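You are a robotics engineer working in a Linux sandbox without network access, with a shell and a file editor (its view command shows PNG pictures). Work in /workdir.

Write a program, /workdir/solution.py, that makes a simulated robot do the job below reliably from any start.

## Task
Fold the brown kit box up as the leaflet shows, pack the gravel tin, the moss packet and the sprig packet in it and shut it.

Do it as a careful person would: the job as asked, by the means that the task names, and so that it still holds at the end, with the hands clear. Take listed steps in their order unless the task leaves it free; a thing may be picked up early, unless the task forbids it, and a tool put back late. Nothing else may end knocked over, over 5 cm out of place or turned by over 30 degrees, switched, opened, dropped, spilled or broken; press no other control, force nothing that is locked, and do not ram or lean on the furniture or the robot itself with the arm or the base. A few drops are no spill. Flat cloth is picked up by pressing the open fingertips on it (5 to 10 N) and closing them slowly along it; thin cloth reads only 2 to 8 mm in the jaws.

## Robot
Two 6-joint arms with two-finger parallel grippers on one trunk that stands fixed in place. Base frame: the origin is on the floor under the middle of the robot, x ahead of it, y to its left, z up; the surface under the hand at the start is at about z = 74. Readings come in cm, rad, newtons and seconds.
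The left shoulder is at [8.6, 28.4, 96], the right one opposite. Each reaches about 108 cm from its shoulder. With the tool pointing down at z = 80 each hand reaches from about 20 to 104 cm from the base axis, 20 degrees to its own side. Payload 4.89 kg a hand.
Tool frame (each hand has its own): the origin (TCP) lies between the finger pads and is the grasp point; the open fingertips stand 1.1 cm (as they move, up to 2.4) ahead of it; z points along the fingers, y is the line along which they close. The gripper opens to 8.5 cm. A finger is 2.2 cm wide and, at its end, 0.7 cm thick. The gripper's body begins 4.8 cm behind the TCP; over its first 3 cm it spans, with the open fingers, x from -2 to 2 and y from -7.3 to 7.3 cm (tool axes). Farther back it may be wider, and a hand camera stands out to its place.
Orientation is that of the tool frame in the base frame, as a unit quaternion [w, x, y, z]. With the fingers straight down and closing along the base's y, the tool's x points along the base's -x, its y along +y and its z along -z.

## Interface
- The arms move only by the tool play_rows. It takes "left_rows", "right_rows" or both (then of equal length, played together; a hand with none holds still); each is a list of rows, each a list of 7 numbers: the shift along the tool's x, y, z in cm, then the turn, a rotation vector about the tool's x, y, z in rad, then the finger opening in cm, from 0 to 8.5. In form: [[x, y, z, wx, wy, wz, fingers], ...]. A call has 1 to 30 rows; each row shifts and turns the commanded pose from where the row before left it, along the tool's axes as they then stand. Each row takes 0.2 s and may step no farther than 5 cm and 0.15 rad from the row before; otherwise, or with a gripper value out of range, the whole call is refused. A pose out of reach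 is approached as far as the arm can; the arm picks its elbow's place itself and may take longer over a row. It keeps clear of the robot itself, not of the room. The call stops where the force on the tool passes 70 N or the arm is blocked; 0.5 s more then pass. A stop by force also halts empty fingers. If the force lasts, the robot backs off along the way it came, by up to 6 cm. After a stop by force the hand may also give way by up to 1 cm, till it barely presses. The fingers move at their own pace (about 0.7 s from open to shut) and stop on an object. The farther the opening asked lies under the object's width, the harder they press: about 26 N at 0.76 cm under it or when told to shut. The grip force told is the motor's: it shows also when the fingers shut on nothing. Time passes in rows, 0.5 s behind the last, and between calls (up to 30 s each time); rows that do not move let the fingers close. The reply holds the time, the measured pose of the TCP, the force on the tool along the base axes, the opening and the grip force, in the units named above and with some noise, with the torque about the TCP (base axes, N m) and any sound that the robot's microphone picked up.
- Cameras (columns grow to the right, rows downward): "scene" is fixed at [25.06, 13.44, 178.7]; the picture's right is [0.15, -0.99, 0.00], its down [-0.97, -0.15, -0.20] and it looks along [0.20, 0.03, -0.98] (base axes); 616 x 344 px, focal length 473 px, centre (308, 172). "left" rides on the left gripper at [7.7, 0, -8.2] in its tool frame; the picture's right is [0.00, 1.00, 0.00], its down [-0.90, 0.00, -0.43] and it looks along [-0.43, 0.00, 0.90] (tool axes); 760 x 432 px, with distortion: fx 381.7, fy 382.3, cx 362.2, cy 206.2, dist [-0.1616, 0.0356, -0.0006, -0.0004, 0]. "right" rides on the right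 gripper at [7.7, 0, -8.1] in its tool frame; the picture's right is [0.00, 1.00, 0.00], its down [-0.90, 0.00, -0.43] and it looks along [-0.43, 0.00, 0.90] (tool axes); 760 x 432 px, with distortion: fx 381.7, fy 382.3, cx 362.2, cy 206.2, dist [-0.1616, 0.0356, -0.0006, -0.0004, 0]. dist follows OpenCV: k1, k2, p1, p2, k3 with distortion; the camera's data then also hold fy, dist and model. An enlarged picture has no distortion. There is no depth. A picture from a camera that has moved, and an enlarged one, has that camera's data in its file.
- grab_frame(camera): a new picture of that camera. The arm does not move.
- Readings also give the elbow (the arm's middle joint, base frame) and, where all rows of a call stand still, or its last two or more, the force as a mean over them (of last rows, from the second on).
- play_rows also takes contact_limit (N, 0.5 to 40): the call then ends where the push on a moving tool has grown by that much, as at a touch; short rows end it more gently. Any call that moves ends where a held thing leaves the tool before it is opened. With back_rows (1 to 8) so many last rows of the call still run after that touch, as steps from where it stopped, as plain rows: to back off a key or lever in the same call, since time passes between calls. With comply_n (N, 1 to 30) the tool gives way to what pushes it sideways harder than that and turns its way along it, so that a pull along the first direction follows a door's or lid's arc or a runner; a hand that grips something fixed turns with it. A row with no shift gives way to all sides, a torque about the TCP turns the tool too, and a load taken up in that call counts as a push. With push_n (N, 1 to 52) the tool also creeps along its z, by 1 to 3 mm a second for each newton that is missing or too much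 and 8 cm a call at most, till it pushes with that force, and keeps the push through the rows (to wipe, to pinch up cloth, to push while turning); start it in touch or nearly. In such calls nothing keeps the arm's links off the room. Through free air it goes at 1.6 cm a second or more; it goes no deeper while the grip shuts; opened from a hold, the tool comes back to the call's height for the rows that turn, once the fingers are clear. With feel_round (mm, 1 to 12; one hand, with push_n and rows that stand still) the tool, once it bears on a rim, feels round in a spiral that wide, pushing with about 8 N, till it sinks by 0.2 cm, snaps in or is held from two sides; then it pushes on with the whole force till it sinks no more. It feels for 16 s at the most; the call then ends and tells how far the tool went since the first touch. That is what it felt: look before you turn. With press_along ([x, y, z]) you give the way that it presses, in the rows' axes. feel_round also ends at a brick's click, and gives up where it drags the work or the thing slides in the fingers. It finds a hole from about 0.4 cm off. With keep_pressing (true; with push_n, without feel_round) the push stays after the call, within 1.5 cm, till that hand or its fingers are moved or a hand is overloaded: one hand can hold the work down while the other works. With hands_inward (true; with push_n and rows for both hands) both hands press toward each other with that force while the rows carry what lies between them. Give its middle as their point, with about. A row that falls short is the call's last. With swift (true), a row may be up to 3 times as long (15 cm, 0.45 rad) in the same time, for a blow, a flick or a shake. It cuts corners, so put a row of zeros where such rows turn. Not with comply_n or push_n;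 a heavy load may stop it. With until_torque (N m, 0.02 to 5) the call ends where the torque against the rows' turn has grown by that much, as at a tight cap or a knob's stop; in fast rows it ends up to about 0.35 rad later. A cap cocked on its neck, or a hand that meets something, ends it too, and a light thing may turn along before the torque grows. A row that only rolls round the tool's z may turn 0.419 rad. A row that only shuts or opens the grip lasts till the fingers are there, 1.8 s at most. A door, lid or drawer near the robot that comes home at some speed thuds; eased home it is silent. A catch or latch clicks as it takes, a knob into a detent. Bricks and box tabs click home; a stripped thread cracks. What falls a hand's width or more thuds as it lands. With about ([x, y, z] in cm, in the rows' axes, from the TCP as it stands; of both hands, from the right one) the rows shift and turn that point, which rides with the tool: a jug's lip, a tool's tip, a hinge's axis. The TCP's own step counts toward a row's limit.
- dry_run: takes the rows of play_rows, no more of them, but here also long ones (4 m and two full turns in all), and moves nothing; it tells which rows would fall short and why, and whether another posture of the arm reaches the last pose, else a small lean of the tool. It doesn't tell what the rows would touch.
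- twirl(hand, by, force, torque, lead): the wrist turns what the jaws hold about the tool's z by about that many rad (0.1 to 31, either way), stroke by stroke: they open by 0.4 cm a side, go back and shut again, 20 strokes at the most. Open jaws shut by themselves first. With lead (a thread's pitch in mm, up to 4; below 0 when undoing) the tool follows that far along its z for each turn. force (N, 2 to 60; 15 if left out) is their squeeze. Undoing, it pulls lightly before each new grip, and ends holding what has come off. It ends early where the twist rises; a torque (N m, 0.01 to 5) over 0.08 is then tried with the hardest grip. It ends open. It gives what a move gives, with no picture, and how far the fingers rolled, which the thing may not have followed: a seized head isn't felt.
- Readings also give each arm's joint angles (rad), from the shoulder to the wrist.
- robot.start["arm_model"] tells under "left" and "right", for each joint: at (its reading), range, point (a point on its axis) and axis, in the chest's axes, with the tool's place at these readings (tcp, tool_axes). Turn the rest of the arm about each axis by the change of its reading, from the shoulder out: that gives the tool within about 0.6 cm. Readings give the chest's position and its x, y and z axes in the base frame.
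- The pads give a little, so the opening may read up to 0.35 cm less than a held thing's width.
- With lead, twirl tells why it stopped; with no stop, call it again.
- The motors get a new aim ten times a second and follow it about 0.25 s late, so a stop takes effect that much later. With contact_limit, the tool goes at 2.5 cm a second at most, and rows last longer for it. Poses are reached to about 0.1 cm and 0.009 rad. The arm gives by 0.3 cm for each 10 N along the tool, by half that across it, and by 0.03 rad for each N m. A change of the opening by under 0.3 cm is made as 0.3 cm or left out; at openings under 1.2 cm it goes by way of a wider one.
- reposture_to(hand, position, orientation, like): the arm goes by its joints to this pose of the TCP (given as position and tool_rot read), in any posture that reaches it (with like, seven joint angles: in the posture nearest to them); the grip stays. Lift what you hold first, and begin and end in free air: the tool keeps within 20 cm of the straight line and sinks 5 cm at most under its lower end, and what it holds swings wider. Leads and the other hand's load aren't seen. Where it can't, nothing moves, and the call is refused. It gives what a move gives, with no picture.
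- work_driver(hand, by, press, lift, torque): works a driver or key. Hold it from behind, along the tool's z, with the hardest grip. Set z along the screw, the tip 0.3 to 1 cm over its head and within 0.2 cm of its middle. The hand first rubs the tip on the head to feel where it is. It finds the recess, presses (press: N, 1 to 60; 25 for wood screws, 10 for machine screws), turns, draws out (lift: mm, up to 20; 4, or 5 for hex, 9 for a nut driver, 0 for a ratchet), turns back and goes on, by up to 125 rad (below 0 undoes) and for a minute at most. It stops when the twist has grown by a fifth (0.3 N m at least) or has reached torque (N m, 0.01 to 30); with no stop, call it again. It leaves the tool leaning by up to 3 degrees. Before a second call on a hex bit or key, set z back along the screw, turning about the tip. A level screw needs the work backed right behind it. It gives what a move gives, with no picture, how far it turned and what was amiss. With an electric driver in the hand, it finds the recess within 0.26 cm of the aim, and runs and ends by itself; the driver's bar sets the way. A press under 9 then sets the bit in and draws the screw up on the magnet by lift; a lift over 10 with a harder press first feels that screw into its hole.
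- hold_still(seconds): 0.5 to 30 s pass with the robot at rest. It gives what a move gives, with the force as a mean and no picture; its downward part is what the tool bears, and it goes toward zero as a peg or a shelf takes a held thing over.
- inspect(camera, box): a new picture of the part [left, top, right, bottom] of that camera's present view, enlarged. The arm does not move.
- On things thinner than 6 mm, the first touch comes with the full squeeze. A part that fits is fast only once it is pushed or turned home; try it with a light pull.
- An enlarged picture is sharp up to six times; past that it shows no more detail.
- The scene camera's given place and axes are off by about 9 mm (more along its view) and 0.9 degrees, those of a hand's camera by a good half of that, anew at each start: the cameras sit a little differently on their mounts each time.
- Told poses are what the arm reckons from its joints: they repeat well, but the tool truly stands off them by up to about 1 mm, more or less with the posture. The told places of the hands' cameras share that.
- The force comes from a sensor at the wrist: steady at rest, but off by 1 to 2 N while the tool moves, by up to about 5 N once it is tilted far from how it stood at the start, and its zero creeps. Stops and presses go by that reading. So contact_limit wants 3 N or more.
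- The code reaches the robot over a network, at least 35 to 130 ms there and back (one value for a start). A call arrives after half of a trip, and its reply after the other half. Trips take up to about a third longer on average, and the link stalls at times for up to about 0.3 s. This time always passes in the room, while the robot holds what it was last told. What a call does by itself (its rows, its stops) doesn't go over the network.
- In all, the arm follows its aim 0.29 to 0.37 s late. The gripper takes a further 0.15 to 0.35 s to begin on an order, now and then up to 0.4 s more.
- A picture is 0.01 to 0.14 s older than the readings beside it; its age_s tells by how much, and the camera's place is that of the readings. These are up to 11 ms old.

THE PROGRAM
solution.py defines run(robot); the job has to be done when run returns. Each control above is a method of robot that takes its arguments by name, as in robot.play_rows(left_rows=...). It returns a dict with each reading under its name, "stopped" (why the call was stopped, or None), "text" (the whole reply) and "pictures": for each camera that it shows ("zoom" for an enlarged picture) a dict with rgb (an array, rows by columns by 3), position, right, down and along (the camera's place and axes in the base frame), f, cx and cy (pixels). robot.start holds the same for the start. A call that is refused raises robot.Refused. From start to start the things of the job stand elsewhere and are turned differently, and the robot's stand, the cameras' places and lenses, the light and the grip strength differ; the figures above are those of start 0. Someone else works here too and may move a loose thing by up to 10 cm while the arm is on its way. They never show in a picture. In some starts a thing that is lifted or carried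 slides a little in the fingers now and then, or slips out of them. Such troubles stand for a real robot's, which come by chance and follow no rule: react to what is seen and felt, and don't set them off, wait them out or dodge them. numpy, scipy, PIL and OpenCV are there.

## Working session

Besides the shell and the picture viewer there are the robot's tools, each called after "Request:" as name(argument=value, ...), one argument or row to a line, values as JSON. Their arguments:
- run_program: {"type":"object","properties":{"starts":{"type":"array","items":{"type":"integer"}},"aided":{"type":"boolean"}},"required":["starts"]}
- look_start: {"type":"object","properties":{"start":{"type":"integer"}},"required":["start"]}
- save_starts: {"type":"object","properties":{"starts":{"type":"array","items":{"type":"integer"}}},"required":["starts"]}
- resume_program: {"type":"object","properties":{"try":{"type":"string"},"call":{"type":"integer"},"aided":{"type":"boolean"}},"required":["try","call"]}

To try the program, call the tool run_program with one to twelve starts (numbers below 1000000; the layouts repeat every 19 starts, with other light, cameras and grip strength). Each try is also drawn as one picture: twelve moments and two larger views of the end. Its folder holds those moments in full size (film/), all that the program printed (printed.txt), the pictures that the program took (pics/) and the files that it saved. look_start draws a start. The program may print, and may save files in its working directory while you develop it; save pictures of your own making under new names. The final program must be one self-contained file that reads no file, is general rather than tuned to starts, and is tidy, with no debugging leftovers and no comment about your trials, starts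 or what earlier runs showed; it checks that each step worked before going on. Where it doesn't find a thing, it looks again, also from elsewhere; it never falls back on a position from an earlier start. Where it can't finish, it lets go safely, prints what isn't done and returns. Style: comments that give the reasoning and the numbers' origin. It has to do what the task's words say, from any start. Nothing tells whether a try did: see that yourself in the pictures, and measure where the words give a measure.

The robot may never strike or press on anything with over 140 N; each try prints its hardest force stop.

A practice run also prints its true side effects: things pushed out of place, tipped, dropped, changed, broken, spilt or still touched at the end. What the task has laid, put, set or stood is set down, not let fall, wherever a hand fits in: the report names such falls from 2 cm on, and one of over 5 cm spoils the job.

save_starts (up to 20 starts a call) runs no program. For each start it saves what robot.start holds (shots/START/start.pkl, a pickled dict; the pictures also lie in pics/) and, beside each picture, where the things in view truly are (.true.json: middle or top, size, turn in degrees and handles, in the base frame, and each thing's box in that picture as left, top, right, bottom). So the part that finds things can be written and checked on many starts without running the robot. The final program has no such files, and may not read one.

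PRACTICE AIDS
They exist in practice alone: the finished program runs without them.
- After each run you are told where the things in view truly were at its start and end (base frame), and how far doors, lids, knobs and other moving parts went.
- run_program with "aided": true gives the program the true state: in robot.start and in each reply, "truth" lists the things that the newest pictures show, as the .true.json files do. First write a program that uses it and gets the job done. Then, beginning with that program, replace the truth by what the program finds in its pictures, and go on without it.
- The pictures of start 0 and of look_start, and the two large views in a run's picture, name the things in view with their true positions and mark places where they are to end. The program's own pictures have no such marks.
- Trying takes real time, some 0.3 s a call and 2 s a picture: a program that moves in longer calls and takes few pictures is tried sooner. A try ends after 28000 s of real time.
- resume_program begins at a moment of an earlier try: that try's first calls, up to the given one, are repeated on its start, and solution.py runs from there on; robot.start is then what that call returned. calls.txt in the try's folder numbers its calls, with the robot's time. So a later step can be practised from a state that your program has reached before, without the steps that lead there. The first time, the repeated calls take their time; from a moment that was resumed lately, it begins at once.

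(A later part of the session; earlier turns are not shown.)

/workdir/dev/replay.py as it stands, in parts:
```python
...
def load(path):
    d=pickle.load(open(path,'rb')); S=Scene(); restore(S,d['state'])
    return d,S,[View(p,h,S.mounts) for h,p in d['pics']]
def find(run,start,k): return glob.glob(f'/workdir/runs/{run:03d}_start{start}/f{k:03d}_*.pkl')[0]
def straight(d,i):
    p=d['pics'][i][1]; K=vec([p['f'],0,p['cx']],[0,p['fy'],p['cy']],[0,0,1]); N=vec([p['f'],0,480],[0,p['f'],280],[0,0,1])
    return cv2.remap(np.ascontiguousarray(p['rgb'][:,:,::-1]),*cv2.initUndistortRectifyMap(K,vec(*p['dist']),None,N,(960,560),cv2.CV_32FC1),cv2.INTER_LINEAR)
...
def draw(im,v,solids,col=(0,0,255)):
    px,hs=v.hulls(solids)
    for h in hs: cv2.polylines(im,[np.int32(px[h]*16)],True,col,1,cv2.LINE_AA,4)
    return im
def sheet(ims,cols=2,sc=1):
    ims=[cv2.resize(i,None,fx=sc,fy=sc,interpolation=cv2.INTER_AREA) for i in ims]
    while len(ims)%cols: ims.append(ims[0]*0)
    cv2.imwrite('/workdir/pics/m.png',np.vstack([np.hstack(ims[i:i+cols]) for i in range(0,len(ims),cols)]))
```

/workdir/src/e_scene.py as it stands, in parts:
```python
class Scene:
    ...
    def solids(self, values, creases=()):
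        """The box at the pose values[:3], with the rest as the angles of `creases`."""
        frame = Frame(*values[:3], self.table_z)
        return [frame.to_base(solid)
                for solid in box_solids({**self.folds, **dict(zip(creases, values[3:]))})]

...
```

```bash
cd /workdir && cat src/d_eyes.py src/e_scene.py
```

```text
# ---------------------------------------------------------------- eyes

class View:
    """One picture of a hand's camera, freed of distortion and sorted into colours.

    Colours are told apart by log(R/G) and log(B/G), which shade leaves alone, and are taken
    relative to the teal table top, which cancels the camera's colour cast.
    """

    SIZE = (960, 560)  # holds the whole picture once its barrel distortion is undone
    CARD_EDGE = 0.28  # half the way from the table's colour to the card's

    def __init__(self, picture, hand, mounts):
        self.hand, self.mounts = hand, mounts
        self.told_position = vec(*picture["position"])
        self.told_axes = np.column_stack([picture[key] for key in ("right", "down", "along")])
        self.focal, self.centre = picture["f"], np.array(self.SIZE) / 2
        lens = vec([picture["f"], 0, picture["cx"]],
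                   [0, picture.get("fy", picture["f"]), picture["cy"]], [0, 0, 1])
        pinhole = vec([self.focal, 0, self.centre[0]], [0, self.focal, self.centre[1]], [0, 0, 1])
        maps = cv2.initUndistortRectifyMap(lens, vec(*picture.get("dist", [0] * 5)), None,
                                           pinhole, self.SIZE, cv2.CV_32FC1)
        smooth = cv2.GaussianBlur(np.asarray(picture["rgb"], np.float32), (0, 0), 0.9)
        red, green, blue = np.moveaxis(cv2.remap(smooth, *maps, cv2.INTER_LINEAR) + 4, 2, 0)
        u, v = np.log(red / green), np.log(blue / green)
        lit = green > 28
        table = lit & (u < -0.17) & (np.abs(v + 0.06) < 0.2)
        table_u, table_v, table_green = ([np.median(part[table]) for part in (u, v, green)]
                                         if table.sum() > 2000 else (-0.35, -0.06, 150))
        u, v = u - table_u, v - table_v
        self.off_table = np.hypot(u, v).astype(np.float32)
        # Typical (u, v): card (0.53, -0.25), moss (0.1, -0.8) and (0.2, -0.4) in glare,
        # sprigs (0.56, 0.27), the tin's white lid (0.38, -0.05).
        self.colour = {
            "table": lit & (self.off_table < 0.2),
            "card": lit & (u > 0.36) & (u < 0.8) & (v < -0.15) & (v > -0.55),
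            "moss packet": lit & (u < 0.3) & (v < -0.25),
            "sprig packet": lit & (u > 0.36) & (v > 0.14) & (green > 0.35 * table_green),
            "gravel tin": (np.abs(u - 0.37) < 0.13) & (np.abs(v + 0.02) < 0.12)
                          & (green > 0.7 * table_green),
        }

    def camera(self):
        """Where the camera truly is: its told pose, put right by the error of its mount."""
        mount = self.mounts[self.hand]
        return (self.told_position + self.told_axes @ mount[:3],
                self.told_axes @ turn(mount[3:], 1))

    def project(self, points):
        """Pixels of points in the base frame; NaN for those beside or behind the camera."""
        position, axes = self.camera()
        local = (points - position) @ axes
        depth = np.where(local[..., 2:] > 1, local[..., 2:], np.nan)
        return self.centre + self.focal * local[..., :2] / depth

    def on_level(self, pixels, height):
        position, axes = self.camera()
        rays = np.insert((pixels - self.centre) / self.focal, 2, 1, axis=-1) @ axes.T
        return position + rays * (height - position[2]) / rays[..., 2:]

    @staticmethod
    def sample(image, pixels):
        pixels = np.nan_to_num(pixels, nan=-9).astype(np.float32)
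        return cv2.remap(image.astype(np.float32), pixels, None, cv2.INTER_LINEAR)

    def hulls(self, solids):
        """All corners' pixels, and for each solid the indices of those round its outline."""
        pixels = self.project(np.concatenate(solids))
        hulls, first = [], 0
        for solid in solids:
            own = pixels[first:first + len(solid)].astype(np.float32)
            if not np.isnan(own).any():
                hulls.append(first + cv2.convexHull(own, returnPoints=False).ravel())
            first += len(solid)
        return pixels, hulls

    def cover(self, solids):
        pixels, hulls = self.hulls(solids)
        mask = np.zeros(self.SIZE[::-1], np.uint8)
        for hull in hulls:
            cv2.fillConvexPoly(mask, np.int32(16 * pixels[hull]), 1, shift=4)
        return mask

    def count(self, cover, colour):
        return cv2.countNonZero(cover & self.colour[colour].view(np.uint8))

    def card_edges(self, solids, reach):
        """Pair the model's outline with the card's edge against the table, `reach` px around.

        Gives the two corners of each piece of outline and the edge's pixel. An edge against
        anything else, such as a finger or the floor, is left out.
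        """
        pixels, hulls = self.hulls(solids)
        pieces = [(a, b, part) for hull in hulls for a, b in zip(hull, np.roll(hull, -1))
                  for length in [min(np.linalg.norm(pixels[b] - pixels[a]), 2000)]
                  for part in np.arange(3, length - 2, 6) / length]
        if not pieces:
            return np.zeros(0, int), np.zeros(0, int), np.zeros((0, 2))
        a, b, part = map(np.array, zip(*pieces))
        along = pixels[b] - pixels[a]
        points = pixels[a] + part[:, None] * along
        outward = along[:, ::-1] * (1, -1) / np.linalg.norm(along, axis=1, keepdims=True)

        def across(image, offsets):
            return self.sample(image, points[:, None] + offsets[:, None] * outward[:, None])

        offsets = np.arange(-reach, reach + 1.0)
        level = across(self.off_table, offsets) - self.CARD_EDGE
        crossing = ((level[:, :-1] > 0) & (level[:, 1:] <= 0)
                    & (across(self.colour["card"], offsets[:-1] - 2.5) > 0.5)
                    & (across(self.colour["table"], offsets[1:] + 2.5) > 0.5))
        nearest = np.where(crossing, np.abs(offsets[:-1] + 0.5), np.inf).argmin(axis=1)
        in_the_open = across(self.cover(solids), vec(2, 5)).max(axis=1) < 0.5
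        found = np.flatnonzero(crossing.any(axis=1) & in_the_open)
        inner, outer = level[found, nearest[found]], level[found, nearest[found] + 1]
        offset = offsets[nearest[found]] + inner / (inner - outer)
        return a[found], b[found], points[found] + offset[:, None] * outward[found]

    def misses(self, solids, edges):
        """How many pixels each edge lies outside its piece of the outline."""
        a, b, seen = edges
        pixels = self.project(np.concatenate(solids))
        along, to_edge = pixels[b] - pixels[a], seen - pixels[a]
        return np.nan_to_num((to_edge[:, 0] * along[:, 1] - to_edge[:, 1] * along[:, 0])
                             / np.linalg.norm(along, axis=1))

    def patches(self, colour, height, least, most):
        """The middles of the patches of a colour that cover `least` to `most` cm2."""
        mask = cv2.morphologyEx(self.colour[colour].view(np.uint8), cv2.MORPH_CLOSE,
                                np.ones((5, 5)))
        for contour in cv2.findContours(mask, cv2.RETR_LIST, cv2.CHAIN_APPROX_SIMPLE)[0]:
            outline = self.on_level(contour[:, 0].astype(float), height)[:, :2]
            moments = cv2.moments(outline.astype(np.float32))
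            if least < moments["m00"] < most:
                yield moments["m10"] / moments["m00"], moments["m01"] / moments["m00"]


def climb(score, guess, strides, halvings=4):
    """Step each value up and down while `score` grows, then halve the strides."""
    best, top = vec(*guess), score(guess)
    for halving in range(halvings):
        steps = [sign * step / 2**halving for step in np.diag(strides) if step.any()
                 for sign in (1, -1)]
        for _ in range(12):
            before = top
            for step in steps:
                value = score(best + step)
                if value > top:
                    best, top = best + step, value
            if top == before:
                break
    return best, top


def overlap(views, solids, colour):
    """Pixels of the right colour inside the model's outline, less those of its background."""
    total = 0
    for view in views:
        cover = view.cover(solids)
        total += view.count(cover, colour) - view.count(cover, "table")
        if colour != "card":
            total -= view.count(cover, "card")
    return total


def fit_edges(views, solids_of, guess, spread, reaches=(12, 6, 3, 3)):
    """Least squares of the outline's misses, with `spread` as the guess's uncertainty.

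    Gives the values, their standard errors and each view's misses.
    """
    values = guess
    for reach in reaches:
        solids = solids_of(values)
        edges = [view.card_edges(solids, reach) for view in views]

        def misses(values):
            solids = solids_of(values)
            return [view.misses(solids, found) for view, found in zip(views, edges)]

        fit = least_squares(lambda values: np.concatenate([*misses(values),
                                                           (values - guess) / spread]),
                            values, x_scale=spread, loss="cauchy", f_scale=reach / 3, max_nfev=12)
        values = fit.x
    errors = np.sqrt(np.diag(np.linalg.pinv(fit.jac.T @ fit.jac + np.diag(0.1 / spread**2))))
    return values, errors, misses(values)


class Scene:
    """What is known of the table: the box's pose and creases, the items, the room there is."""

    def __init__(self):
        self.mounts = {hand: np.zeros(6) for hand in HANDS}  # shift in cm, turn in degrees
        self.table_z = 74.0  # as the robot's data sheet has it, until a finger has felt it
        self.box = None
        self.folds = {}
        self.items = {}
        self.near_edge = self.far_limit = None

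    def solids(self, values, creases=()):
        """The box at the pose values[:3], with the rest as the angles of `creases`."""
        frame = Frame(*values[:3], self.table_z)
        return [frame.to_base(solid)
                for solid in box_solids({**self.folds, **dict(zip(creases, values[3:]))})]

    def search_box(self, views):
        """Try the box at every heading on each large patch of card."""
        def score(values):
            return overlap(views, self.solids(values), "card")

        middle = np.concatenate(box_solids(self.folds))[:, 1].mean()
        starts = [(x + middle * sin(yaw), y - middle * cos(yaw), yaw) for view in views
                  for x, y in view.patches("card", self.table_z, 150, 3000)
                  for yaw in range(-180, 180, 30)]
        if self.box is not None:
            starts.append((self.box.x, self.box.y, self.box.yaw))
        if not starts:
            raise Trouble("no brown card in sight")
        starts.sort(key=score, reverse=True)
        best, _ = max((climb(score, start, (4, 4, 8)) for start in starts[:6]),
                      key=lambda found: found[1])
        self.box = Frame(*best, self.table_z)

    def fit_box(self, views, creases=()):
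        """Measure the box's pose, and the angles of `creases`; gives how far it has moved."""
        def solids_of(values):
            return self.solids(values, creases)

        expected = vec(self.box.x, self.box.y, self.box.yaw,
                       *(self.folds.get(name, 0) for name in creases))

        def score(values):
            # A panel hidden within the outline stays at the angle that is expected of it.
            return (overlap(views, solids_of(values), "card")
                    - 2 * np.abs(values - expected)[3:].sum())

        guess = expected
        for index in range(3, len(guess)):
            guess = max([guess] + [np.where(np.arange(len(guess)) == index, angle, guess)
                                   for angle in range(0, 121, 15)], key=score)
        guess, _ = climb(score, guess, (2, 2, 4) + (12,) * len(creases), halvings=3)
        values, errors, misses = fit_edges(views, solids_of, guess,
                                           vec(3, 3, 5, *[4] * len(creases)))
        covers = [view.cover(solids_of(values)) for view in views]
        card, table = (sum(view.count(cover, colour) for view, cover in zip(views, covers))
                       for colour in ("card", "table"))
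        close = np.abs(np.concatenate(misses)) < 2
        if close.sum() < 25 or errors[:2].max() > 0.15 or errors[2] > 0.5 or table > 0.06 * card:
            raise Trouble("the box is not seen where and as it should be")
        before, self.box = self.box, Frame(*values[:3], self.table_z)
        self.folds.update(zip(creases, values[3:]))
        return self.box.gap(before)

    def calibrate(self, views):
        """Fit both cameras' mounts, which are told only to about 0.5 cm and 0.5 degrees.

        Only the true mounts let all the views agree on one pose of the blank.
        """
        def solids_of(values):
            self.mounts.update(zip(HANDS, values[3:].reshape(2, 6)))
            return self.solids(values)

        guess = vec(self.box.x, self.box.y, self.box.yaw, *np.zeros(12))
        values, _, misses = fit_edges(views, solids_of, guess, vec(3, 3, 5, *[0.5] * 12),
                                      reaches=(30, 20, 12, 6, 3, 3))
        if any(np.count_nonzero(np.abs(part) < 2) < 15 for part in misses):
            solids_of(guess)
            raise Trouble("the views of the blank disagree")
        self.box = Frame(*values[:3], self.table_z)

    def item_solids(self, name, values, margin=1.0):
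        frame = Frame(*values, self.table_z)
        return [frame.to_base(item_solid(name) * (margin, margin, 1))]

    def find_item(self, views, name):
        """Find an item by its colour and outline; tells whether it is in sight."""
        def score(values):
            return overlap(views, self.item_solids(name, values), name)

        def clearness(values):
            """In the best view, the share of its colour inside or of table and card round it.

            The lesser of the two counts, which rules out white scraps of the leaflet.
            """
            shares = [0]
            for view in views:
                inside = view.cover(self.item_solids(name, values))
                ring = view.cover(self.item_solids(name, values, 1.5)) & (1 - inside)
                if inside.sum() > 400 and ring.any():
                    around = sum(view.count(ring, other) for other in view.colour if other != name)
                    shares.append(min(view.count(inside, name) / inside.sum(), around / ring.sum()))
            return max(shares)

        is_round = ITEMS[name].length == ITEMS[name].width
        starts = [(x, y, yaw) for view in views
                  for x, y in view.patches(name, self.table_z + ITEM_HEIGHT, 8, 80)
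                  for yaw in ((0,) if is_round else (0, 45, 90, 135))]
        starts.sort(key=clearness, reverse=True)
        found = [climb(score, start, (1, 1, 0 if is_round else 16), halvings=5)[0]
                 for start in starts[:3]]
        best = max(found, key=clearness, default=None)
        if best is None or clearness(best) < 0.5:
            return False
        self.items[name] = Frame(best[0], best[1], (best[2] + 90) % 180 - 90, self.table_z)
        return True

    def item_outline(self, name):
        return self.items[name].to_base(item_solid(name))

    def clearance(self, points, name):
        """The least level distance of `points` from the box and the items other than `name`."""
        solids = (self.solids((self.box.x, self.box.y, self.box.yaw))[1:]
                  + [self.item_outline(other) for other in self.items if other != name])
        return min((-cv2.pointPolygonTest(outline, point[:2], True) for solid in solids
                    for outline in [cv2.convexHull(np.float32(solid[:, :2]))]
                    for point in points if point[2] < solid[:, 2].max()), default=np.inf)

    def measure_room(self, views):
        """The table's near edge, and the least x at which something stands behind the blank."""
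        xs, ys = np.arange(5, 75, 0.5), np.arange(-20, 62.0)
        grid = np.stack(np.broadcast_arrays(xs, ys[:, None], self.table_z), axis=-1)
        known = (self.solids((self.box.x, self.box.y, self.box.yaw))
                 + [self.item_outline(name) for name in self.items])
        table = free = False
        for view in views:
            pixels = view.project(grid)
            # The margin takes in the error of the cameras' mounts, about 1 cm on the table.
            things = cv2.dilate(view.cover(known), np.ones((17, 17)))
            table = table | (view.sample(view.colour["table"], pixels) > 0.5)
            free = free | table | (view.sample(things, pixels) > 0.5)
        self.near_edge = np.percentile(xs[table.argmax(axis=1)], 25)
        blocked = cv2.erode(np.uint8(~free), np.ones((3, 3))).astype(bool) & (xs > self.box.x)
        blocked[:, -1] = True
        self.far_limit = xs[blocked.argmax(axis=1)].min() - 0.5
```

```bash
cd /workdir && cat dev/z_debug.py mk.py dev/xp.sh dev/lg.sh dev/replay.py dev/mont.py; ls runs | tail -8; ls runs/073_start3
```

```text
# ================= development only
import pickle, time as _time
np.set_printoptions(precision=2, suppress=True, linewidth=220)
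_PIV={'back wall':(0,9.65),'front wall':(0,-9.65),'left side':(-9.15,0),'right side':(9.15,0)}
_SH={'left side':'NS','right side':'FS','left front ear':'NFE','right front ear':'FFE','left back ear':'NBE','right back ear':'FBE','front wall':'FW','wall top':'WT','inner wall':'IW','back wall':'BW','lid':'LID','left lid wing':'NW','right lid wing':'FWG','lid flap':'FL'}
_TN={'near side':'left side','far side':'right side','near front ear':'left front ear','far front ear':'right front ear','near back ear':'left back ear','far back ear':'right back ear','near wing':'left lid wing','far wing':'right lid wing','flap':'lid flap'}
class Spy:
    def __init__(s,robot):
        s.r=robot; s.start=robot.start; s.Refused=robot.Refused; s.n=0; s.T={}; s.log=open('log.txt','w'); s.job=None; s.last={}; s.see(robot.start); s.ang={}; s.t=0
    def see(s,r):
        t=r.get('truth')
        if t is None: return
        if isinstance(t,dict): t=t['things']
        s.T={x['name'].replace('brown kit box ',''):x for x in t}; s.last.update(s.T)
    def true_box(s):
        T=s.T
        if 'brown kit box' not in T: return None
        A=[(0,0)];B=[T['brown kit box']['centre'][:2]]
        for n in _PIV:
            if n in T: A.append(_PIV[n]);B.append(T[n]['pivot'][:2])
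        A=np.array(A,float);B=np.array(B,float); a=A-A.mean(0); b=B-B.mean(0)
        ang=np.arctan2((a[:,0]*b[:,1]-a[:,1]*b[:,0]).sum(),(a*b).sum()) if len(A)>2 else np.radians(T['brown kit box']['yaw'])
        R=np.array([[np.cos(ang),-np.sin(ang)],[np.sin(ang),np.cos(ang)]])
        return np.r_[B.mean(0)-R@A.mean(0),np.degrees(ang)]
    def changes(s,full=False):
        o=''
        for k,v in _SH.items():
            if k in s.last:
                a=s.last[k]['now']
                if (full and abs(a)>1) or abs(a-s.ang.get(k,0))>=1: o+=f' {v}={a:.0f}'; s.ang[k]=a
        return o
    def __getattr__(s,name):
        f=getattr(s.r,name)
        def call(**kw):
            r=f(**kw); s.n+=1; s.see(r); s.t=r.get('time_s',s.t)
            if name!='grab_frame' and s.job:
                o=f'{s.n:4d} {s.t:5.0f} {name[:4]}'
                box=s.job.scene.box or Frame(0,0,0,74); old=s.job.arms.reply; s.job.arms.reply=r
                for h in HANDS:
                    if h+'_rows' in kw: o+=f" {h[0]}{box.from_base(s.job.arms.fingertips(h))} w{r[h+'_grip_width']:.2f} F{np.round(np.array(r[h+'_wrist_force'])@box.rotation).astype(int)}"
                s.job.arms.reply=old
                o+=s.changes(); tb=s.true_box()
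                if tb is not None:
                    d=tb-(box.x,box.y,box.yaw)
                    if np.abs(d*(1,1,.3)).max()>0.25: o+=f' off{d}'
                    if s.T['brown kit box']['tilt']: o+=f" tilt{s.T['brown kit box']['tilt']}"
                if r.get('stopped'): o+=' STOP '+(r['stopped'][:70] if 'as was asked' not in r['stopped'] else 'touch')
                o+=''.join(' '+l for l in r['text'].splitlines() if l.startswith('heard'))
                print(o,file=s.log,flush=True)
            return r
        return call
def instrument(job,spy):
    spy.job=job; S=job.scene; k=[0]
    def say(*a):
        print(*a,file=spy.log,flush=True)
    pic=job.arms.picture; recent={}
    def picture(hand):
        p=pic(hand); recent[hand]=p; return p
    job.arms.picture=picture
    vw=job.views
    def views(*hands):
        vs=vw(*hands)
        for v in vs: v.raw=recent[v.hand]
        return vs
    job.views=views
    def wrap(name):
        f=getattr(S,name)
        def g(views,*a,**kw):
            k[0]+=1; st=state(job); err=None
            try: return f(views,*a,**kw)
            except Trouble as e: err=e; raise
            finally:
                if SAVE or err: pickle.dump(dict(fn=name,args=a,state=st,pics=[(v.hand,v.raw) for v in views],truth=dict(spy.last),tb=spy.true_box()),open(f'f{k[0]:03d}_{name}.pkl','wb'))
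                o=f'   #{k[0]} {name}'; tb=spy.true_box(); b=S.box
                if name=='find_item':
                    it=S.items.get(a[0]); t=spy.last.get(a[0]); o+=f' {a[0]} '+(f'{vec(it.x,it.y,it.yaw)}' if it else 'none')
                    if it and t: o+=f" err {vec(it.x-t['centre'][0],it.y-t['centre'][1],(it.yaw-t['yaw']+90)%180-90)}"
                elif name=='measure_room': o+=f' edge {S.near_edge} far {S.far_limit} leaflet {spy.last.get("leaflet",{}).get("centre")} {spy.last.get("leaflet",{}).get("yaw")}'
                elif b:
                    o+=f' {vec(b.x,b.y,b.yaw)} z{S.table_z:.2f}'+(f' err {vec(b.x,b.y,b.yaw)-tb}' if tb is not None else '')
                    for c in (a[0] if a else ()): o+=f" {c}={S.folds.get(c,0):.0f}/{spy.last.get(_TN.get(c,c),{}).get('now')}"
                    if name=='calibrate': o+=f' {S.mounts}'
                say(o,err or '')
        setattr(S,name,g)
    for n in('search_box','fit_box','calibrate','find_item','measure_room'): wrap(n)
    def step(name):
        f=getattr(job,name)
        def g(*a,**kw):
            say(f'== {name} call {spy.n}'+spy.changes(True))
            print(name,spy.n,repr(state(job)),file=open('states.txt','a'))
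            try: return f(*a,**kw)
            except Trouble as e: say('!! trouble in',name,':',e); raise
        g.__name__=name; setattr(job,name,g)
    for n in STEP_NAMES: step(n)
def state(job):
    S=job.scene; fr=lambda b:b and [float(b.x),float(b.y),float(b.yaw),float(b.table_z)]
    return dict(mounts={h:[float(x) for x in m] for h,m in S.mounts.items()},table_z=float(S.table_z),box=fr(S.box),folds={k:float(v) for k,v in S.folds.items()},items={k:fr(v) for k,v in S.items.items()},near_edge=S.near_edge and float(S.near_edge),far_limit=S.far_limit and float(S.far_limit),set_down=sorted(job.set_down),place=fr(job.place),openings={h:float(job.arms.aim[h].opening) for h in HANDS})
def restore(S,st):
    S.mounts.update({h:vec(*m) for h,m in st['mounts'].items()}); S.table_z=st['table_z']; S.box=st['box'] and Frame(*st['box']); S.folds=dict(st['folds']); S.items={k:Frame(*v) for k,v in st['items'].items()}; S.near_edge=st['near_edge']; S.far_limit=st['far_limit']
def run(robot):
    t0=_time.time(); spy=Spy(robot); job=Job(spy); instrument(job,spy)
    names=STEP_NAMES[STEP_NAMES.index(FIRST):STEP_NAMES.index(LAST)+1]
    if STATE:
        restore(job.scene,STATE); job.set_down=set(STATE.get('set_down',())); job.place=STATE.get('place') and Frame(*STATE['place']) or job.scene.box
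        for h in HANDS: job.arms.aim[h]=job.arms.aim[h]._replace(opening=STATE['openings'][h])
    try:
        if hasattr(job,'work'): job.work([getattr(job,n) for n in names])
        else:
            for n in names: getattr(job,n)()
    except Trouble as e: print('TROUBLE',e)
    print('end',spy.n,'calls',f'{spy.t:.0f} s sim, {_time.time()-t0:.0f} s real',spy.changes(True))
#!/usr/bin/env python3
"""mk.py final | dev [LAST] [RUN START STEP] ; builds solution.py"""
import sys,glob,re,os
src=''.join(open(f).read() for f in sorted(glob.glob('/workdir/src/*.py')))
a=sys.argv[1:]
if a[0]=='dev':
    names=open('/workdir/dev/stepnames.txt').read().split()
    last=a[1] if len(a)>1 and a[1]!='-' else names[-1]; first=names[0]; st=None
    if len(a)>2:
        d=f'/workdir/runs/{int(a[2]):03d}_start{a[3]}'; first=a[4]
        l=[l for l in open(d+'/states.txt') if l.startswith(first+' ')][int(a[5]) if len(a)>5 else 0]
        _,n,st=l.split(' ',2); tot=re.search(r'^end (\d+)',open(d+'/printed.txt').read(),re.M); off=len(open(d+'/calls.txt').readlines())-int(tot.group(1)) if tot else 0; print('resume',os.path.basename(d),'call',int(n)+off,'(offset',off,')')
    src+=open('/workdir/dev/z_debug.py').read()+f'STEP_NAMES={names!r}\nFIRST={first!r}\nLAST={last!r}\nSTATE={st}\nSAVE={os.environ.get("SAVE","1")}\n'
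    if os.path.exists('/workdir/dev/extra.py'): src+=open('/workdir/dev/extra.py').read()
else: src=src.rstrip()+'\n'
open('/workdir/solution.py','w').write(src)
compile(src,'solution.py','exec')
#!/bin/bash
# xp.sh RUN START STEP : builds an experiment from stdin (body of exp(job,A,S,spy)), with the state saved at STEP
{ cat <<'P'
def run(robot):
    spy=Spy(robot); job=Job(spy); instrument(job,spy); restore(job.scene,STATE); A=job.arms; S=job.scene
    def opening(**k):
        for h,w in k.items(): A.aim[h]=A.aim[h]._replace(opening=w)
    def truebox():
        spy.grab_frame(camera='scene'); A.wait(); S.box=Frame(*spy.true_box(),S.table_z)
    try:
P
sed 's/^/        /'
cat <<'P'
    except Trouble as e: print('TROUBLE',e)
    print('end',spy.n,spy.changes(True))
P
} > /workdir/dev/extra.py
cd /workdir; ./mk.py dev - $1 $2 $3 ${4:-0}; rm dev/extra.py
#!/bin/bash
# lg.sh RUN START [pattern]: vision and step lines
for s in ${2//,/ }; do echo "--- $s"; grep -E "${3:-^(==|!!|   #)|STOP [^t]|heard}" /workdir/runs/$(printf %03d $1)_start$s/log.txt | cut -c1-${W:-200}; done
import glob,pickle,sys,time
for f in sorted(glob.glob('/workdir/src/*.py')): exec(open(f).read())
np.set_printoptions(precision=2, suppress=True, linewidth=220)
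exec('def state'+open('/workdir/dev/z_debug.py').read().split('def state')[1].split('def run')[0])
def load(path):
    d=pickle.load(open(path,'rb')); S=Scene(); restore(S,d['state'])
    return d,S,[View(p,h,S.mounts) for h,p in d['pics']]
def find(run,start,k): return glob.glob(f'/workdir/runs/{run:03d}_start{start}/f{k:03d}_*.pkl')[0]
def straight(d,i):
    p=d['pics'][i][1]; K=vec([p['f'],0,p['cx']],[0,p['fy'],p['cy']],[0,0,1]); N=vec([p['f'],0,480],[0,p['f'],280],[0,0,1])
    return cv2.remap(np.ascontiguousarray(p['rgb'][:,:,::-1]),*cv2.initUndistortRectifyMap(K,vec(*p['dist']),None,N,(960,560),cv2.CV_32FC1),cv2.INTER_LINEAR)
def classes(v):
    im=np.zeros((560,960,3),np.uint8)
    for k,c in (('table',(120,110,0)),('card',(60,120,190)),('moss packet',(0,255,0)),('sprig packet',(255,0,255)),('gravel tin',(255,255,255))): im[v.colour[k]]=c
    return im
def draw(im,v,solids,col=(0,0,255)):
    px,hs=v.hulls(solids)
    for h in hs: cv2.polylines(im,[np.int32(px[h]*16)],True,col,1,cv2.LINE_AA,4)
    return im
def sheet(ims,cols=2,sc=1):
    ims=[cv2.resize(i,None,fx=sc,fy=sc,interpolation=cv2.INTER_AREA) for i in ims]
    while len(ims)%cols: ims.append(ims[0]*0)
    cv2.imwrite('/workdir/pics/m.png',np.vstack([np.hstack(ims[i:i+cols]) for i in range(0,len(ims),cols)]))
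import sys,glob,os
from PIL import Image,ImageDraw
# usage: mont.py rundir|- cols scale names...
d=sys.argv[1]
if d=='-': d=sorted(glob.glob('/workdir/runs/*/'),key=os.path.getmtime)[-1]
elif not os.path.isdir(d): d=glob.glob(f'/workdir/runs/{int(d):03d}_*')[0]
cols=int(sys.argv[2]); sc=float(sys.argv[3]); fs=[]
for n in sys.argv[4:]: fs+=sorted(glob.glob(os.path.join(d,n+'.png')))
ims=[Image.open(f).convert('RGB') for f in fs]
w=int(max(i.size[0] for i in ims)*sc); h=int(max(i.size[1] for i in ims)*sc)
W=Image.new('RGB',(w*cols,h*((len(ims)+cols-1)//cols)))
for k,(i,f) in enumerate(zip(ims,fs)):
    s=min(w/i.size[0],h/i.size[1])
    i=i.resize((int(i.size[0]*s),int(i.size[1]*s)),Image.LANCZOS); ImageDraw.Draw(i).text((4,4),os.path.basename(f)[:-4],fill=(255,255,0)); W.paste(i,((k%cols)*w,(k//cols)*h))
W.save('/workdir/pics/m.png'); print(d,W.size)
071_start15
072_start15
073_start1
073_start15
073_start2
073_start3
073_start4
073_start5
calls.txt
f048_fit_box.pkl
f050_fit_box.pkl
f052_fit_box.pkl
f053_fit_box.pkl
f055_fit_box.pkl
f056_fit_box.pkl
f058_fit_box.pkl
film
film.png
log.txt
pics
printed.txt
solution.py
states.txt
```

```bash
cd /workdir && for s in 3 15 1; do echo "--- $s"; awk '/^== shut/{p=1} p' runs/073_start$s/log.txt | head -32 | cut -c1-200; done
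```

```text
--- 3
== shut call 305 NS=89 FS=90 NFE=90 FFE=90 NBE=88 FBE=87 FW=90 WT=92 IW=87 NW=91 FWG=93 FL=62
 306   628 play l[ 2.04 28.   27.89] w8.52 F[0 0 2] r[  2.19 -13.95  27.99] w8.52 F[1 1 0]
 307   630 hold
   #47 fit_box [45.93 -8.06 -0.75] z73.99 err [-0.    0.03 -0.08] back wall=-2/0.2 lid=3/-0.2 
 310   633 play r[ 0.04 -9.3  11.44] w3.00 F[0 0 0]
 311   634 hold
 312   639 play r[ 0.08 -9.35  2.28] w3.00 F[1 0 0]
 313   641 play r[ 0.09 -9.33  2.33] w0.96 F[0 0 0] IW=88
 314   643 play l[ 0.02 40.02 10.07] w0.00 F[ 0 -1  1] LID=-1
 315   644 hold
 316   645 play l[-0.01 36.94  2.02] w0.00 F[0 0 0]
 317   647 play r[ 0.04 -9.87  2.36] w0.96 F[0 0 1] off[ 0.   -0.3  -0.55] tilt11
 318   649 play l[-0.07 32.12  1.3 ] w0.00 F[0 0 1] off[ 0.   -0.3  -0.55] tilt11
 319   650 play l[-0.09 31.22  4.92] w0.00 F[1 0 0] r[ 0.08 -9.36  2.34] w0.96 F[-1 -2  7] off[ 0.09 -0.08 -0.93]
 320   655 play l[-0.19  8.69 20.29] w0.00 F[-1  0  1] LID=9
 321   656 play l[-0.24  9.18 14.57] w0.00 F[-1  0  1] LID=7
 322   658 play r[ 0.06 -9.37  2.42] w3.03 F[0 0 0] WT=90 off[ 0.1  -0.35 -0.54]
 323   659 play r[ 0.02 -9.37  7.36] w3.03 F[0 0 0] BW=89 off[ 0.06 -0.37 -0.4 ]
 324   663 play r[ 0.01 -8.42  6.97] w0.00 F[-1 -1  2] off[ 0.01 -0.51 -0.12]
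 325   665 play r[ 0.03 -8.42  6.03] w0.00 F[-1  0  2] off[ 0.01 -0.56 -0.02] STOP touch
 326   667 play r[ 0.02 -8.47  5.68] w0.00 F[-1  1  6] BW=88 LID=6 off[-0.01 -0.81  0.1 ]
 327   670 play l[-0.23  1.86 12.26] w0.00 F[-1  0  1] BW=90 off[ 0.21 -7.94  2.73]
 328   673 hold off[ 0.21 -7.96  2.73]
 329   674 play r[ 0.01 -8.43  4.65] w0.00 F[-1 -1  2] off[ 0.21 -7.96  2.73]
 330   676 play r[ -0.05 -22.1   13.98] w0.00 F[-1  0  2] NBE=90 FBE=90 off[ 0.17 -8.07  3.12]
 331   677 play l[-0.29  1.79  9.69] w0.00 F[0 0 1] BW=88 LID=5 off[ 0.17 -8.71  3.12]
 332   681 hold FBE=88 BW=69 LID=3 off[  0.57 -12.47   4.31]
 333   685 play r[-0.04 -4.99 16.2 ] w7.05 F[ 1 -1  0] BW=66 LID=1 FL=50 off[  0.6  -13.27   4.29]
 334   687 play r[-0.01 -7.36 11.77] w7.05 F[1 0 0] off[  0.58 -13.32   4.45]
 335   689 play l[-0.22 13.98  0.96] w8.49 F[-1  0  1] BW=19 LID=-3 FL=77 off[  0.57 -17.57   4.24]
 336   690 play l[-0.16 11.18  0.94] w8.49 F[0 0 1] off[  0.6  -20.2    4.28]
 337   695 play r[ 0.02 -4.22  6.93] w7.05 F[0 0 1] BW=18 FL=73 off[  0.6  -20.22   4.29]
--- 15
== shut call 345 NS=89 FS=90 NFE=90 FFE=90 NBE=87 FBE=86 FW=90 WT=92 IW=88 NW=90 FWG=92 FL=62
 346   700 play l[ 1.97 27.97 27.97] w8.53 F[1 0 1] r[  2.04 -14.01  27.93] w8.53 F[-1  1 -1]
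 347   701 hold
   #58 fit_box [54.5  -8.07 -0.52] z73.98 err [-0.06 -0.04 -0.18] back wall=4/0.2 lid=-6/-0.2 
 350   704 play r[ 0.04 -9.26 11.35] w2.96 F[-1  0  0]
 351   706 hold
 352   710 play r[ 0.08 -9.26  2.36] w2.96 F[-1  0  0]
 353   712 play r[ 0.06 -9.26  2.31] w0.96 F[-1  0  0] IW=89
 354   714 play l[ 0.06 40.04 10.07] w0.00 F[-2 -1  3] LID=-1
 355   715 hold
 356   716 play l[ 0.01 36.95  1.97] w0.00 F[-2  0  3]
 357   718 play r[ 0.05 -9.8   2.32] w0.96 F[-1  1 -1] tilt11
 358   720 play l[ 0.01 32.08  1.22] w0.00 F[-2  0  3] tilt11
 359   722 play l[-0.06 31.19  4.88] w0.00 F[-1  1  3] r[ 0.04 -9.27  2.3 ] w0.96 F[ 0  0 -1]
 360   726 play l[ 0.    8.67 20.19] w0.00 F[-2  1  3] LID=9
 361   728 play l[ 0.    9.16 14.54] w0.00 F[-2  0  4]
 362   729 play r[ 0.04 -9.32  2.38] w3.04 F[-1  0 -1] WT=90 LID=8
 363   730 play r[ 0.02 -9.33  7.42] w3.04 F[-1  0 -1] BW=90
 364   734 play r[ 0.05 -8.46  7.07] w0.00 F[ 0  0 -1]
 365   736 play r[ 0.05 -8.45  6.33] w0.00 F[ 1  0 -1] STOP touch
 366   738 play r[ 0.09 -8.4   5.52] w0.00 F[0 2 3] BW=88 LID=6 off[ 0.01 -0.83  0.52]
 367   740 play l[ 0.    1.83 12.22] w0.00 F[-1  1  3] BW=90 off[ 0.18 -7.89  2.2 ]
 368   744 hold off[ 0.16 -7.93  2.5 ]
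 369   745 play r[ 0.03 -8.45  4.45] w0.00 F[ 1  1 -2] off[ 0.16 -7.95  2.5 ]
 370   746 play r[  0.04 -22.03  13.95] w0.00 F[ 0  1 -1] NBE=90 FBE=90 off[ 0.13 -8.09  2.6 ]
 371   748 play l[-0.02  1.78  9.66] w0.00 F[-2  1  4] off[ 0.13 -8.36  2.6 ]
 372   751 hold off[ 0.1  -8.36  2.89]
 373   755 play r[-0.   -4.88 16.14] w7.08 F[ 0 -1  0] NBE=88 FBE=88 BW=65 LID=1 FL=47 off[  0.48 -13.41   3.78]
 374   757 play r[ 0.01 -7.27 11.72] w7.08 F[-1  0  0] FL=50 off[  0.5  -13.44   3.61]
 375   760 play l[-0.   13.99  1.01] w8.53 F[-1  1  3] BW=20 LID=-3 FL=81 off[  0.47 -17.41   3.54]
 376   761 play l[ 0.04 11.18  0.99] w8.53 F[-1  1  2] FL=80 off[  0.47 -20.21   3.54]
 377   765 play r[ 0.01 -4.18  6.85] w7.08 F[-1  0  0] FL=78 off[  0.47 -20.21   3.54]
--- 1
== shut call 305 NS=89 FS=90 NFE=90 FFE=90 NBE=87 FBE=87 FW=90 WT=92 IW=87 NW=92 FWG=91 FL=63
 306   627 play l[ 2.02 28.01 28.  ] w8.51 F[0 0 0] r[  2.14 -13.93  28.07] w8.51 F[ 0  0 -1]
 307   628 hold
   #47 fit_box [43.54 -7.86 -0.59] z73.98 err [-0.02 -0.   -0.26] back wall=1/0.2 lid=-2/-0.2 
 310   631 play r[-0.01 -9.28 11.39] w2.97 F[0 0 0]
 311   632 hold
 312   637 play r[ 0.07 -9.28  2.49] w2.97 F[0 0 0]
 313   639 play r[ 0.07 -9.28  2.4 ] w0.97 F[0 0 0] IW=88
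 314   642 play l[-0.08 39.9   9.99] w0.00 F[-1  0  3] LID=-1
 315   643 hold
 316   644 play l[-0.   36.97  2.06] w0.00 F[0 1 3]
 317   646 play r[ 0.1  -9.76  2.43] w0.97 F[0 0 0] tilt11
 318   648 play l[ 0.02 32.14  1.34] w0.00 F[-1  0  2] tilt11
 319   649 play l[-0.   31.21  5.01] w0.00 F[0 1 1] r[ 0.09 -9.17  2.4 ] w0.97 F[ 0 -1 -1] LID=0
 320   653 play l[-0.01  8.76 20.3 ] w0.00 F[-1  1  2] LID=8
 321   655 play l[ 0.    9.19 14.69] w0.00 F[-1  1  3]
 322   657 play r[ 0.06 -9.21  2.48] w3.04 F[ 0  0 -1] WT=90
 323   658 play r[ 0.04 -9.23  7.5 ] w3.04 F[ 1  0 -1] BW=90 LID=8
 324   662 play r[-0.04 -8.54  6.97] w0.00 F[ 0 -1  2]
 325   664 play r[ 0.01 -8.56  6.31] w0.00 F[ 1 -1  2] STOP touch
 326   665 play r[ 0.01 -8.55  6.3 ] w0.00 F[-1 -1  8]
 327   668 play l[ 0.02  1.94 12.41] w0.00 F[-1  2  3] NBE=90 LID=49
 328   671 hold
 329   672 play r[-0.01 -8.58  6.64] w0.00 F[0 0 1]
 330   674 play r[  0.05 -21.92  14.06] w0.00 F[0 0 1] FBE=90
 331   675 play l[-0.03  1.83  9.81] w0.00 F[-1  0  4] LID=64
 332   678 hold
 333   683 play r[-0.01 -4.82 16.15] w7.08 F[ 0  0 -1]
 334   684 play r[ 0.03 -7.23 11.78] w7.08 F[0 1 0]
 335   687 play l[-0.01 14.07  1.07] w8.51 F[-1  0  2]
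 336   688 play l[-0.08 11.19  1.04] w8.51 F[-1  0  2]
 337   693 play r[ 0.05 -4.18  6.97] w7.13 F[ 1 -2  1] BW=87 LID=82 NW=91 FL=102 off[ 0.16  0.43 -0.  ]
```

View /workdir/runs/073_start3/film.png

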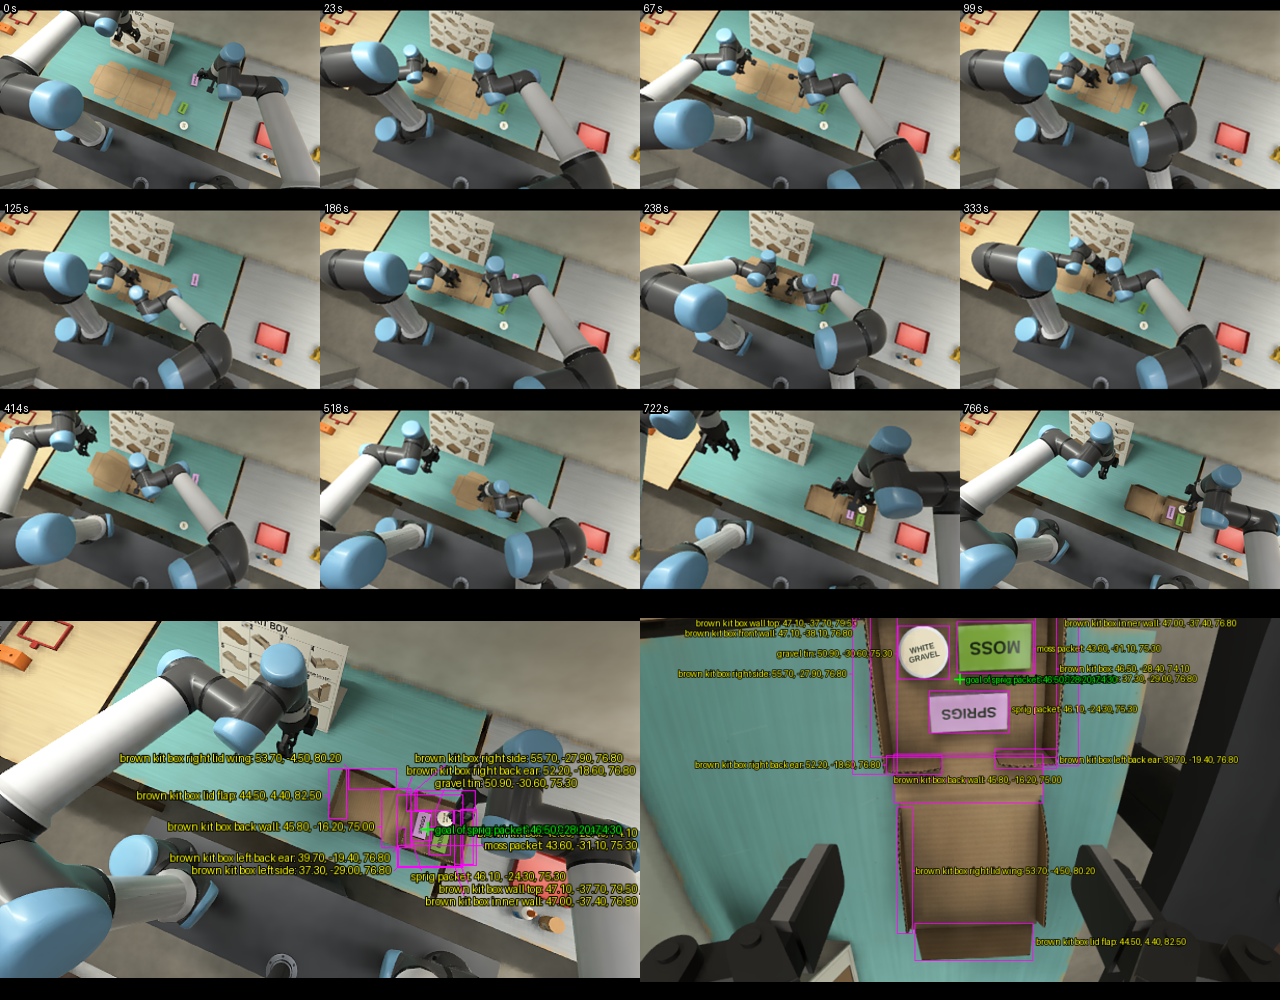

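```bash
cd /workdir && awk '/^== shut/{p=1} p' runs/073_start3/log.txt | grep -E '^(==|!!|   #)' | cut -c1-200; cat > /tmp/a.py <<'E'
exec(open('dev/replay.py').read())
ims=[]
for k in (48,50,52):
    d,S,V=load(find(73,3,k)); print(d['args'],d['state']['box'],d['tb'])
    for i,v in enumerate(V): ims.append(draw(straight(d,i),v,S.solids((S.box.x,S.box.y,S.box.yaw))))
sheet(ims,2,0.6)
E
python3 /tmp/a.py
```

```text
== shut call 305 NS=89 FS=90 NFE=90 FFE=90 NBE=88 FBE=87 FW=90 WT=92 IW=87 NW=91 FWG=93 FL=62
   #47 fit_box [45.93 -8.06 -0.75] z73.99 err [-0.    0.03 -0.08] back wall=-2/0.2 lid=3/-0.2 
   #48 fit_box [45.93 -8.06 -0.75] z73.99 err [-0.57 20.37 -4.24] back wall=88/17.5 lid=92/-2.8 the box is not seen where and as it should be
!! trouble in shut : the box is not seen where and as it should be
   #49 fit_box [ 45.34 -10.46   3.62] z73.99 err [-1.15 17.97  0.13] back wall=53/17.5 lid=135/-2.8 
   #50 fit_box [ 45.34 -10.46   3.62] z73.99 err [-1.16 17.98  0.11] back wall=53/17.5 lid=135/-2.8 the box is not seen where and as it should be
   #51 search_box [ 45.92 -10.65   0.  ] z73.99 err [-0.6  17.78 -3.5 ] 
   #52 fit_box [ 45.92 -10.65   0.  ] z73.99 err [-0.58 17.79 -3.51] back wall=53/17.5 lid=135/-2.8 the box is not seen where and as it should be
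   #53 fit_box [ 45.92 -10.65   0.  ] z73.99 err [-0.58 17.79 -3.51] back wall=53/17.5 lid=135/-2.8 the box is not seen where and as it should be
   #54 search_box [ 45.88 -10.33   0.  ] z73.99 err [-0.63 18.1  -3.5 ] 
   #55 fit_box [ 45.88 -10.33   0.  ] z73.99 err [-0.62 18.11 -3.51] back wall=53/17.5 lid=135/-2.8 the box is not seen where and as it should be
   #56 fit_box [ 45.88 -10.33   0.  ] z73.99 err [-0.62 18.11 -3.51] back wall=53/17.5 lid=135/-2.8 the box is not seen where and as it should be
   #57 search_box [ 45.91 -10.33   0.  ] z73.99 err [-0.6 18.1 -3.5] 
   #58 fit_box [ 45.91 -10.33   0.  ] z73.99 err [-0.59 18.11 -3.51] back wall=53/17.5 lid=135/-2.8 the box is not seen where and as it should be
(['back wall', 'lid'],) [45.927455783363875, -8.059160008410299, -0.751157336530481, 73.99058791866777] [ 46.5  -28.43   3.49]
(['back wall', 'lid'],) [45.343599268021535, -10.459231847334461, 3.6247432731017306, 73.99058791866777] [ 46.5  -28.44   3.51]
(['back wall', 'lid'],) [45.915904013072876, -10.654842786706363, 0.0, 73.99058791866777] [ 46.5  -28.44   3.51]
```

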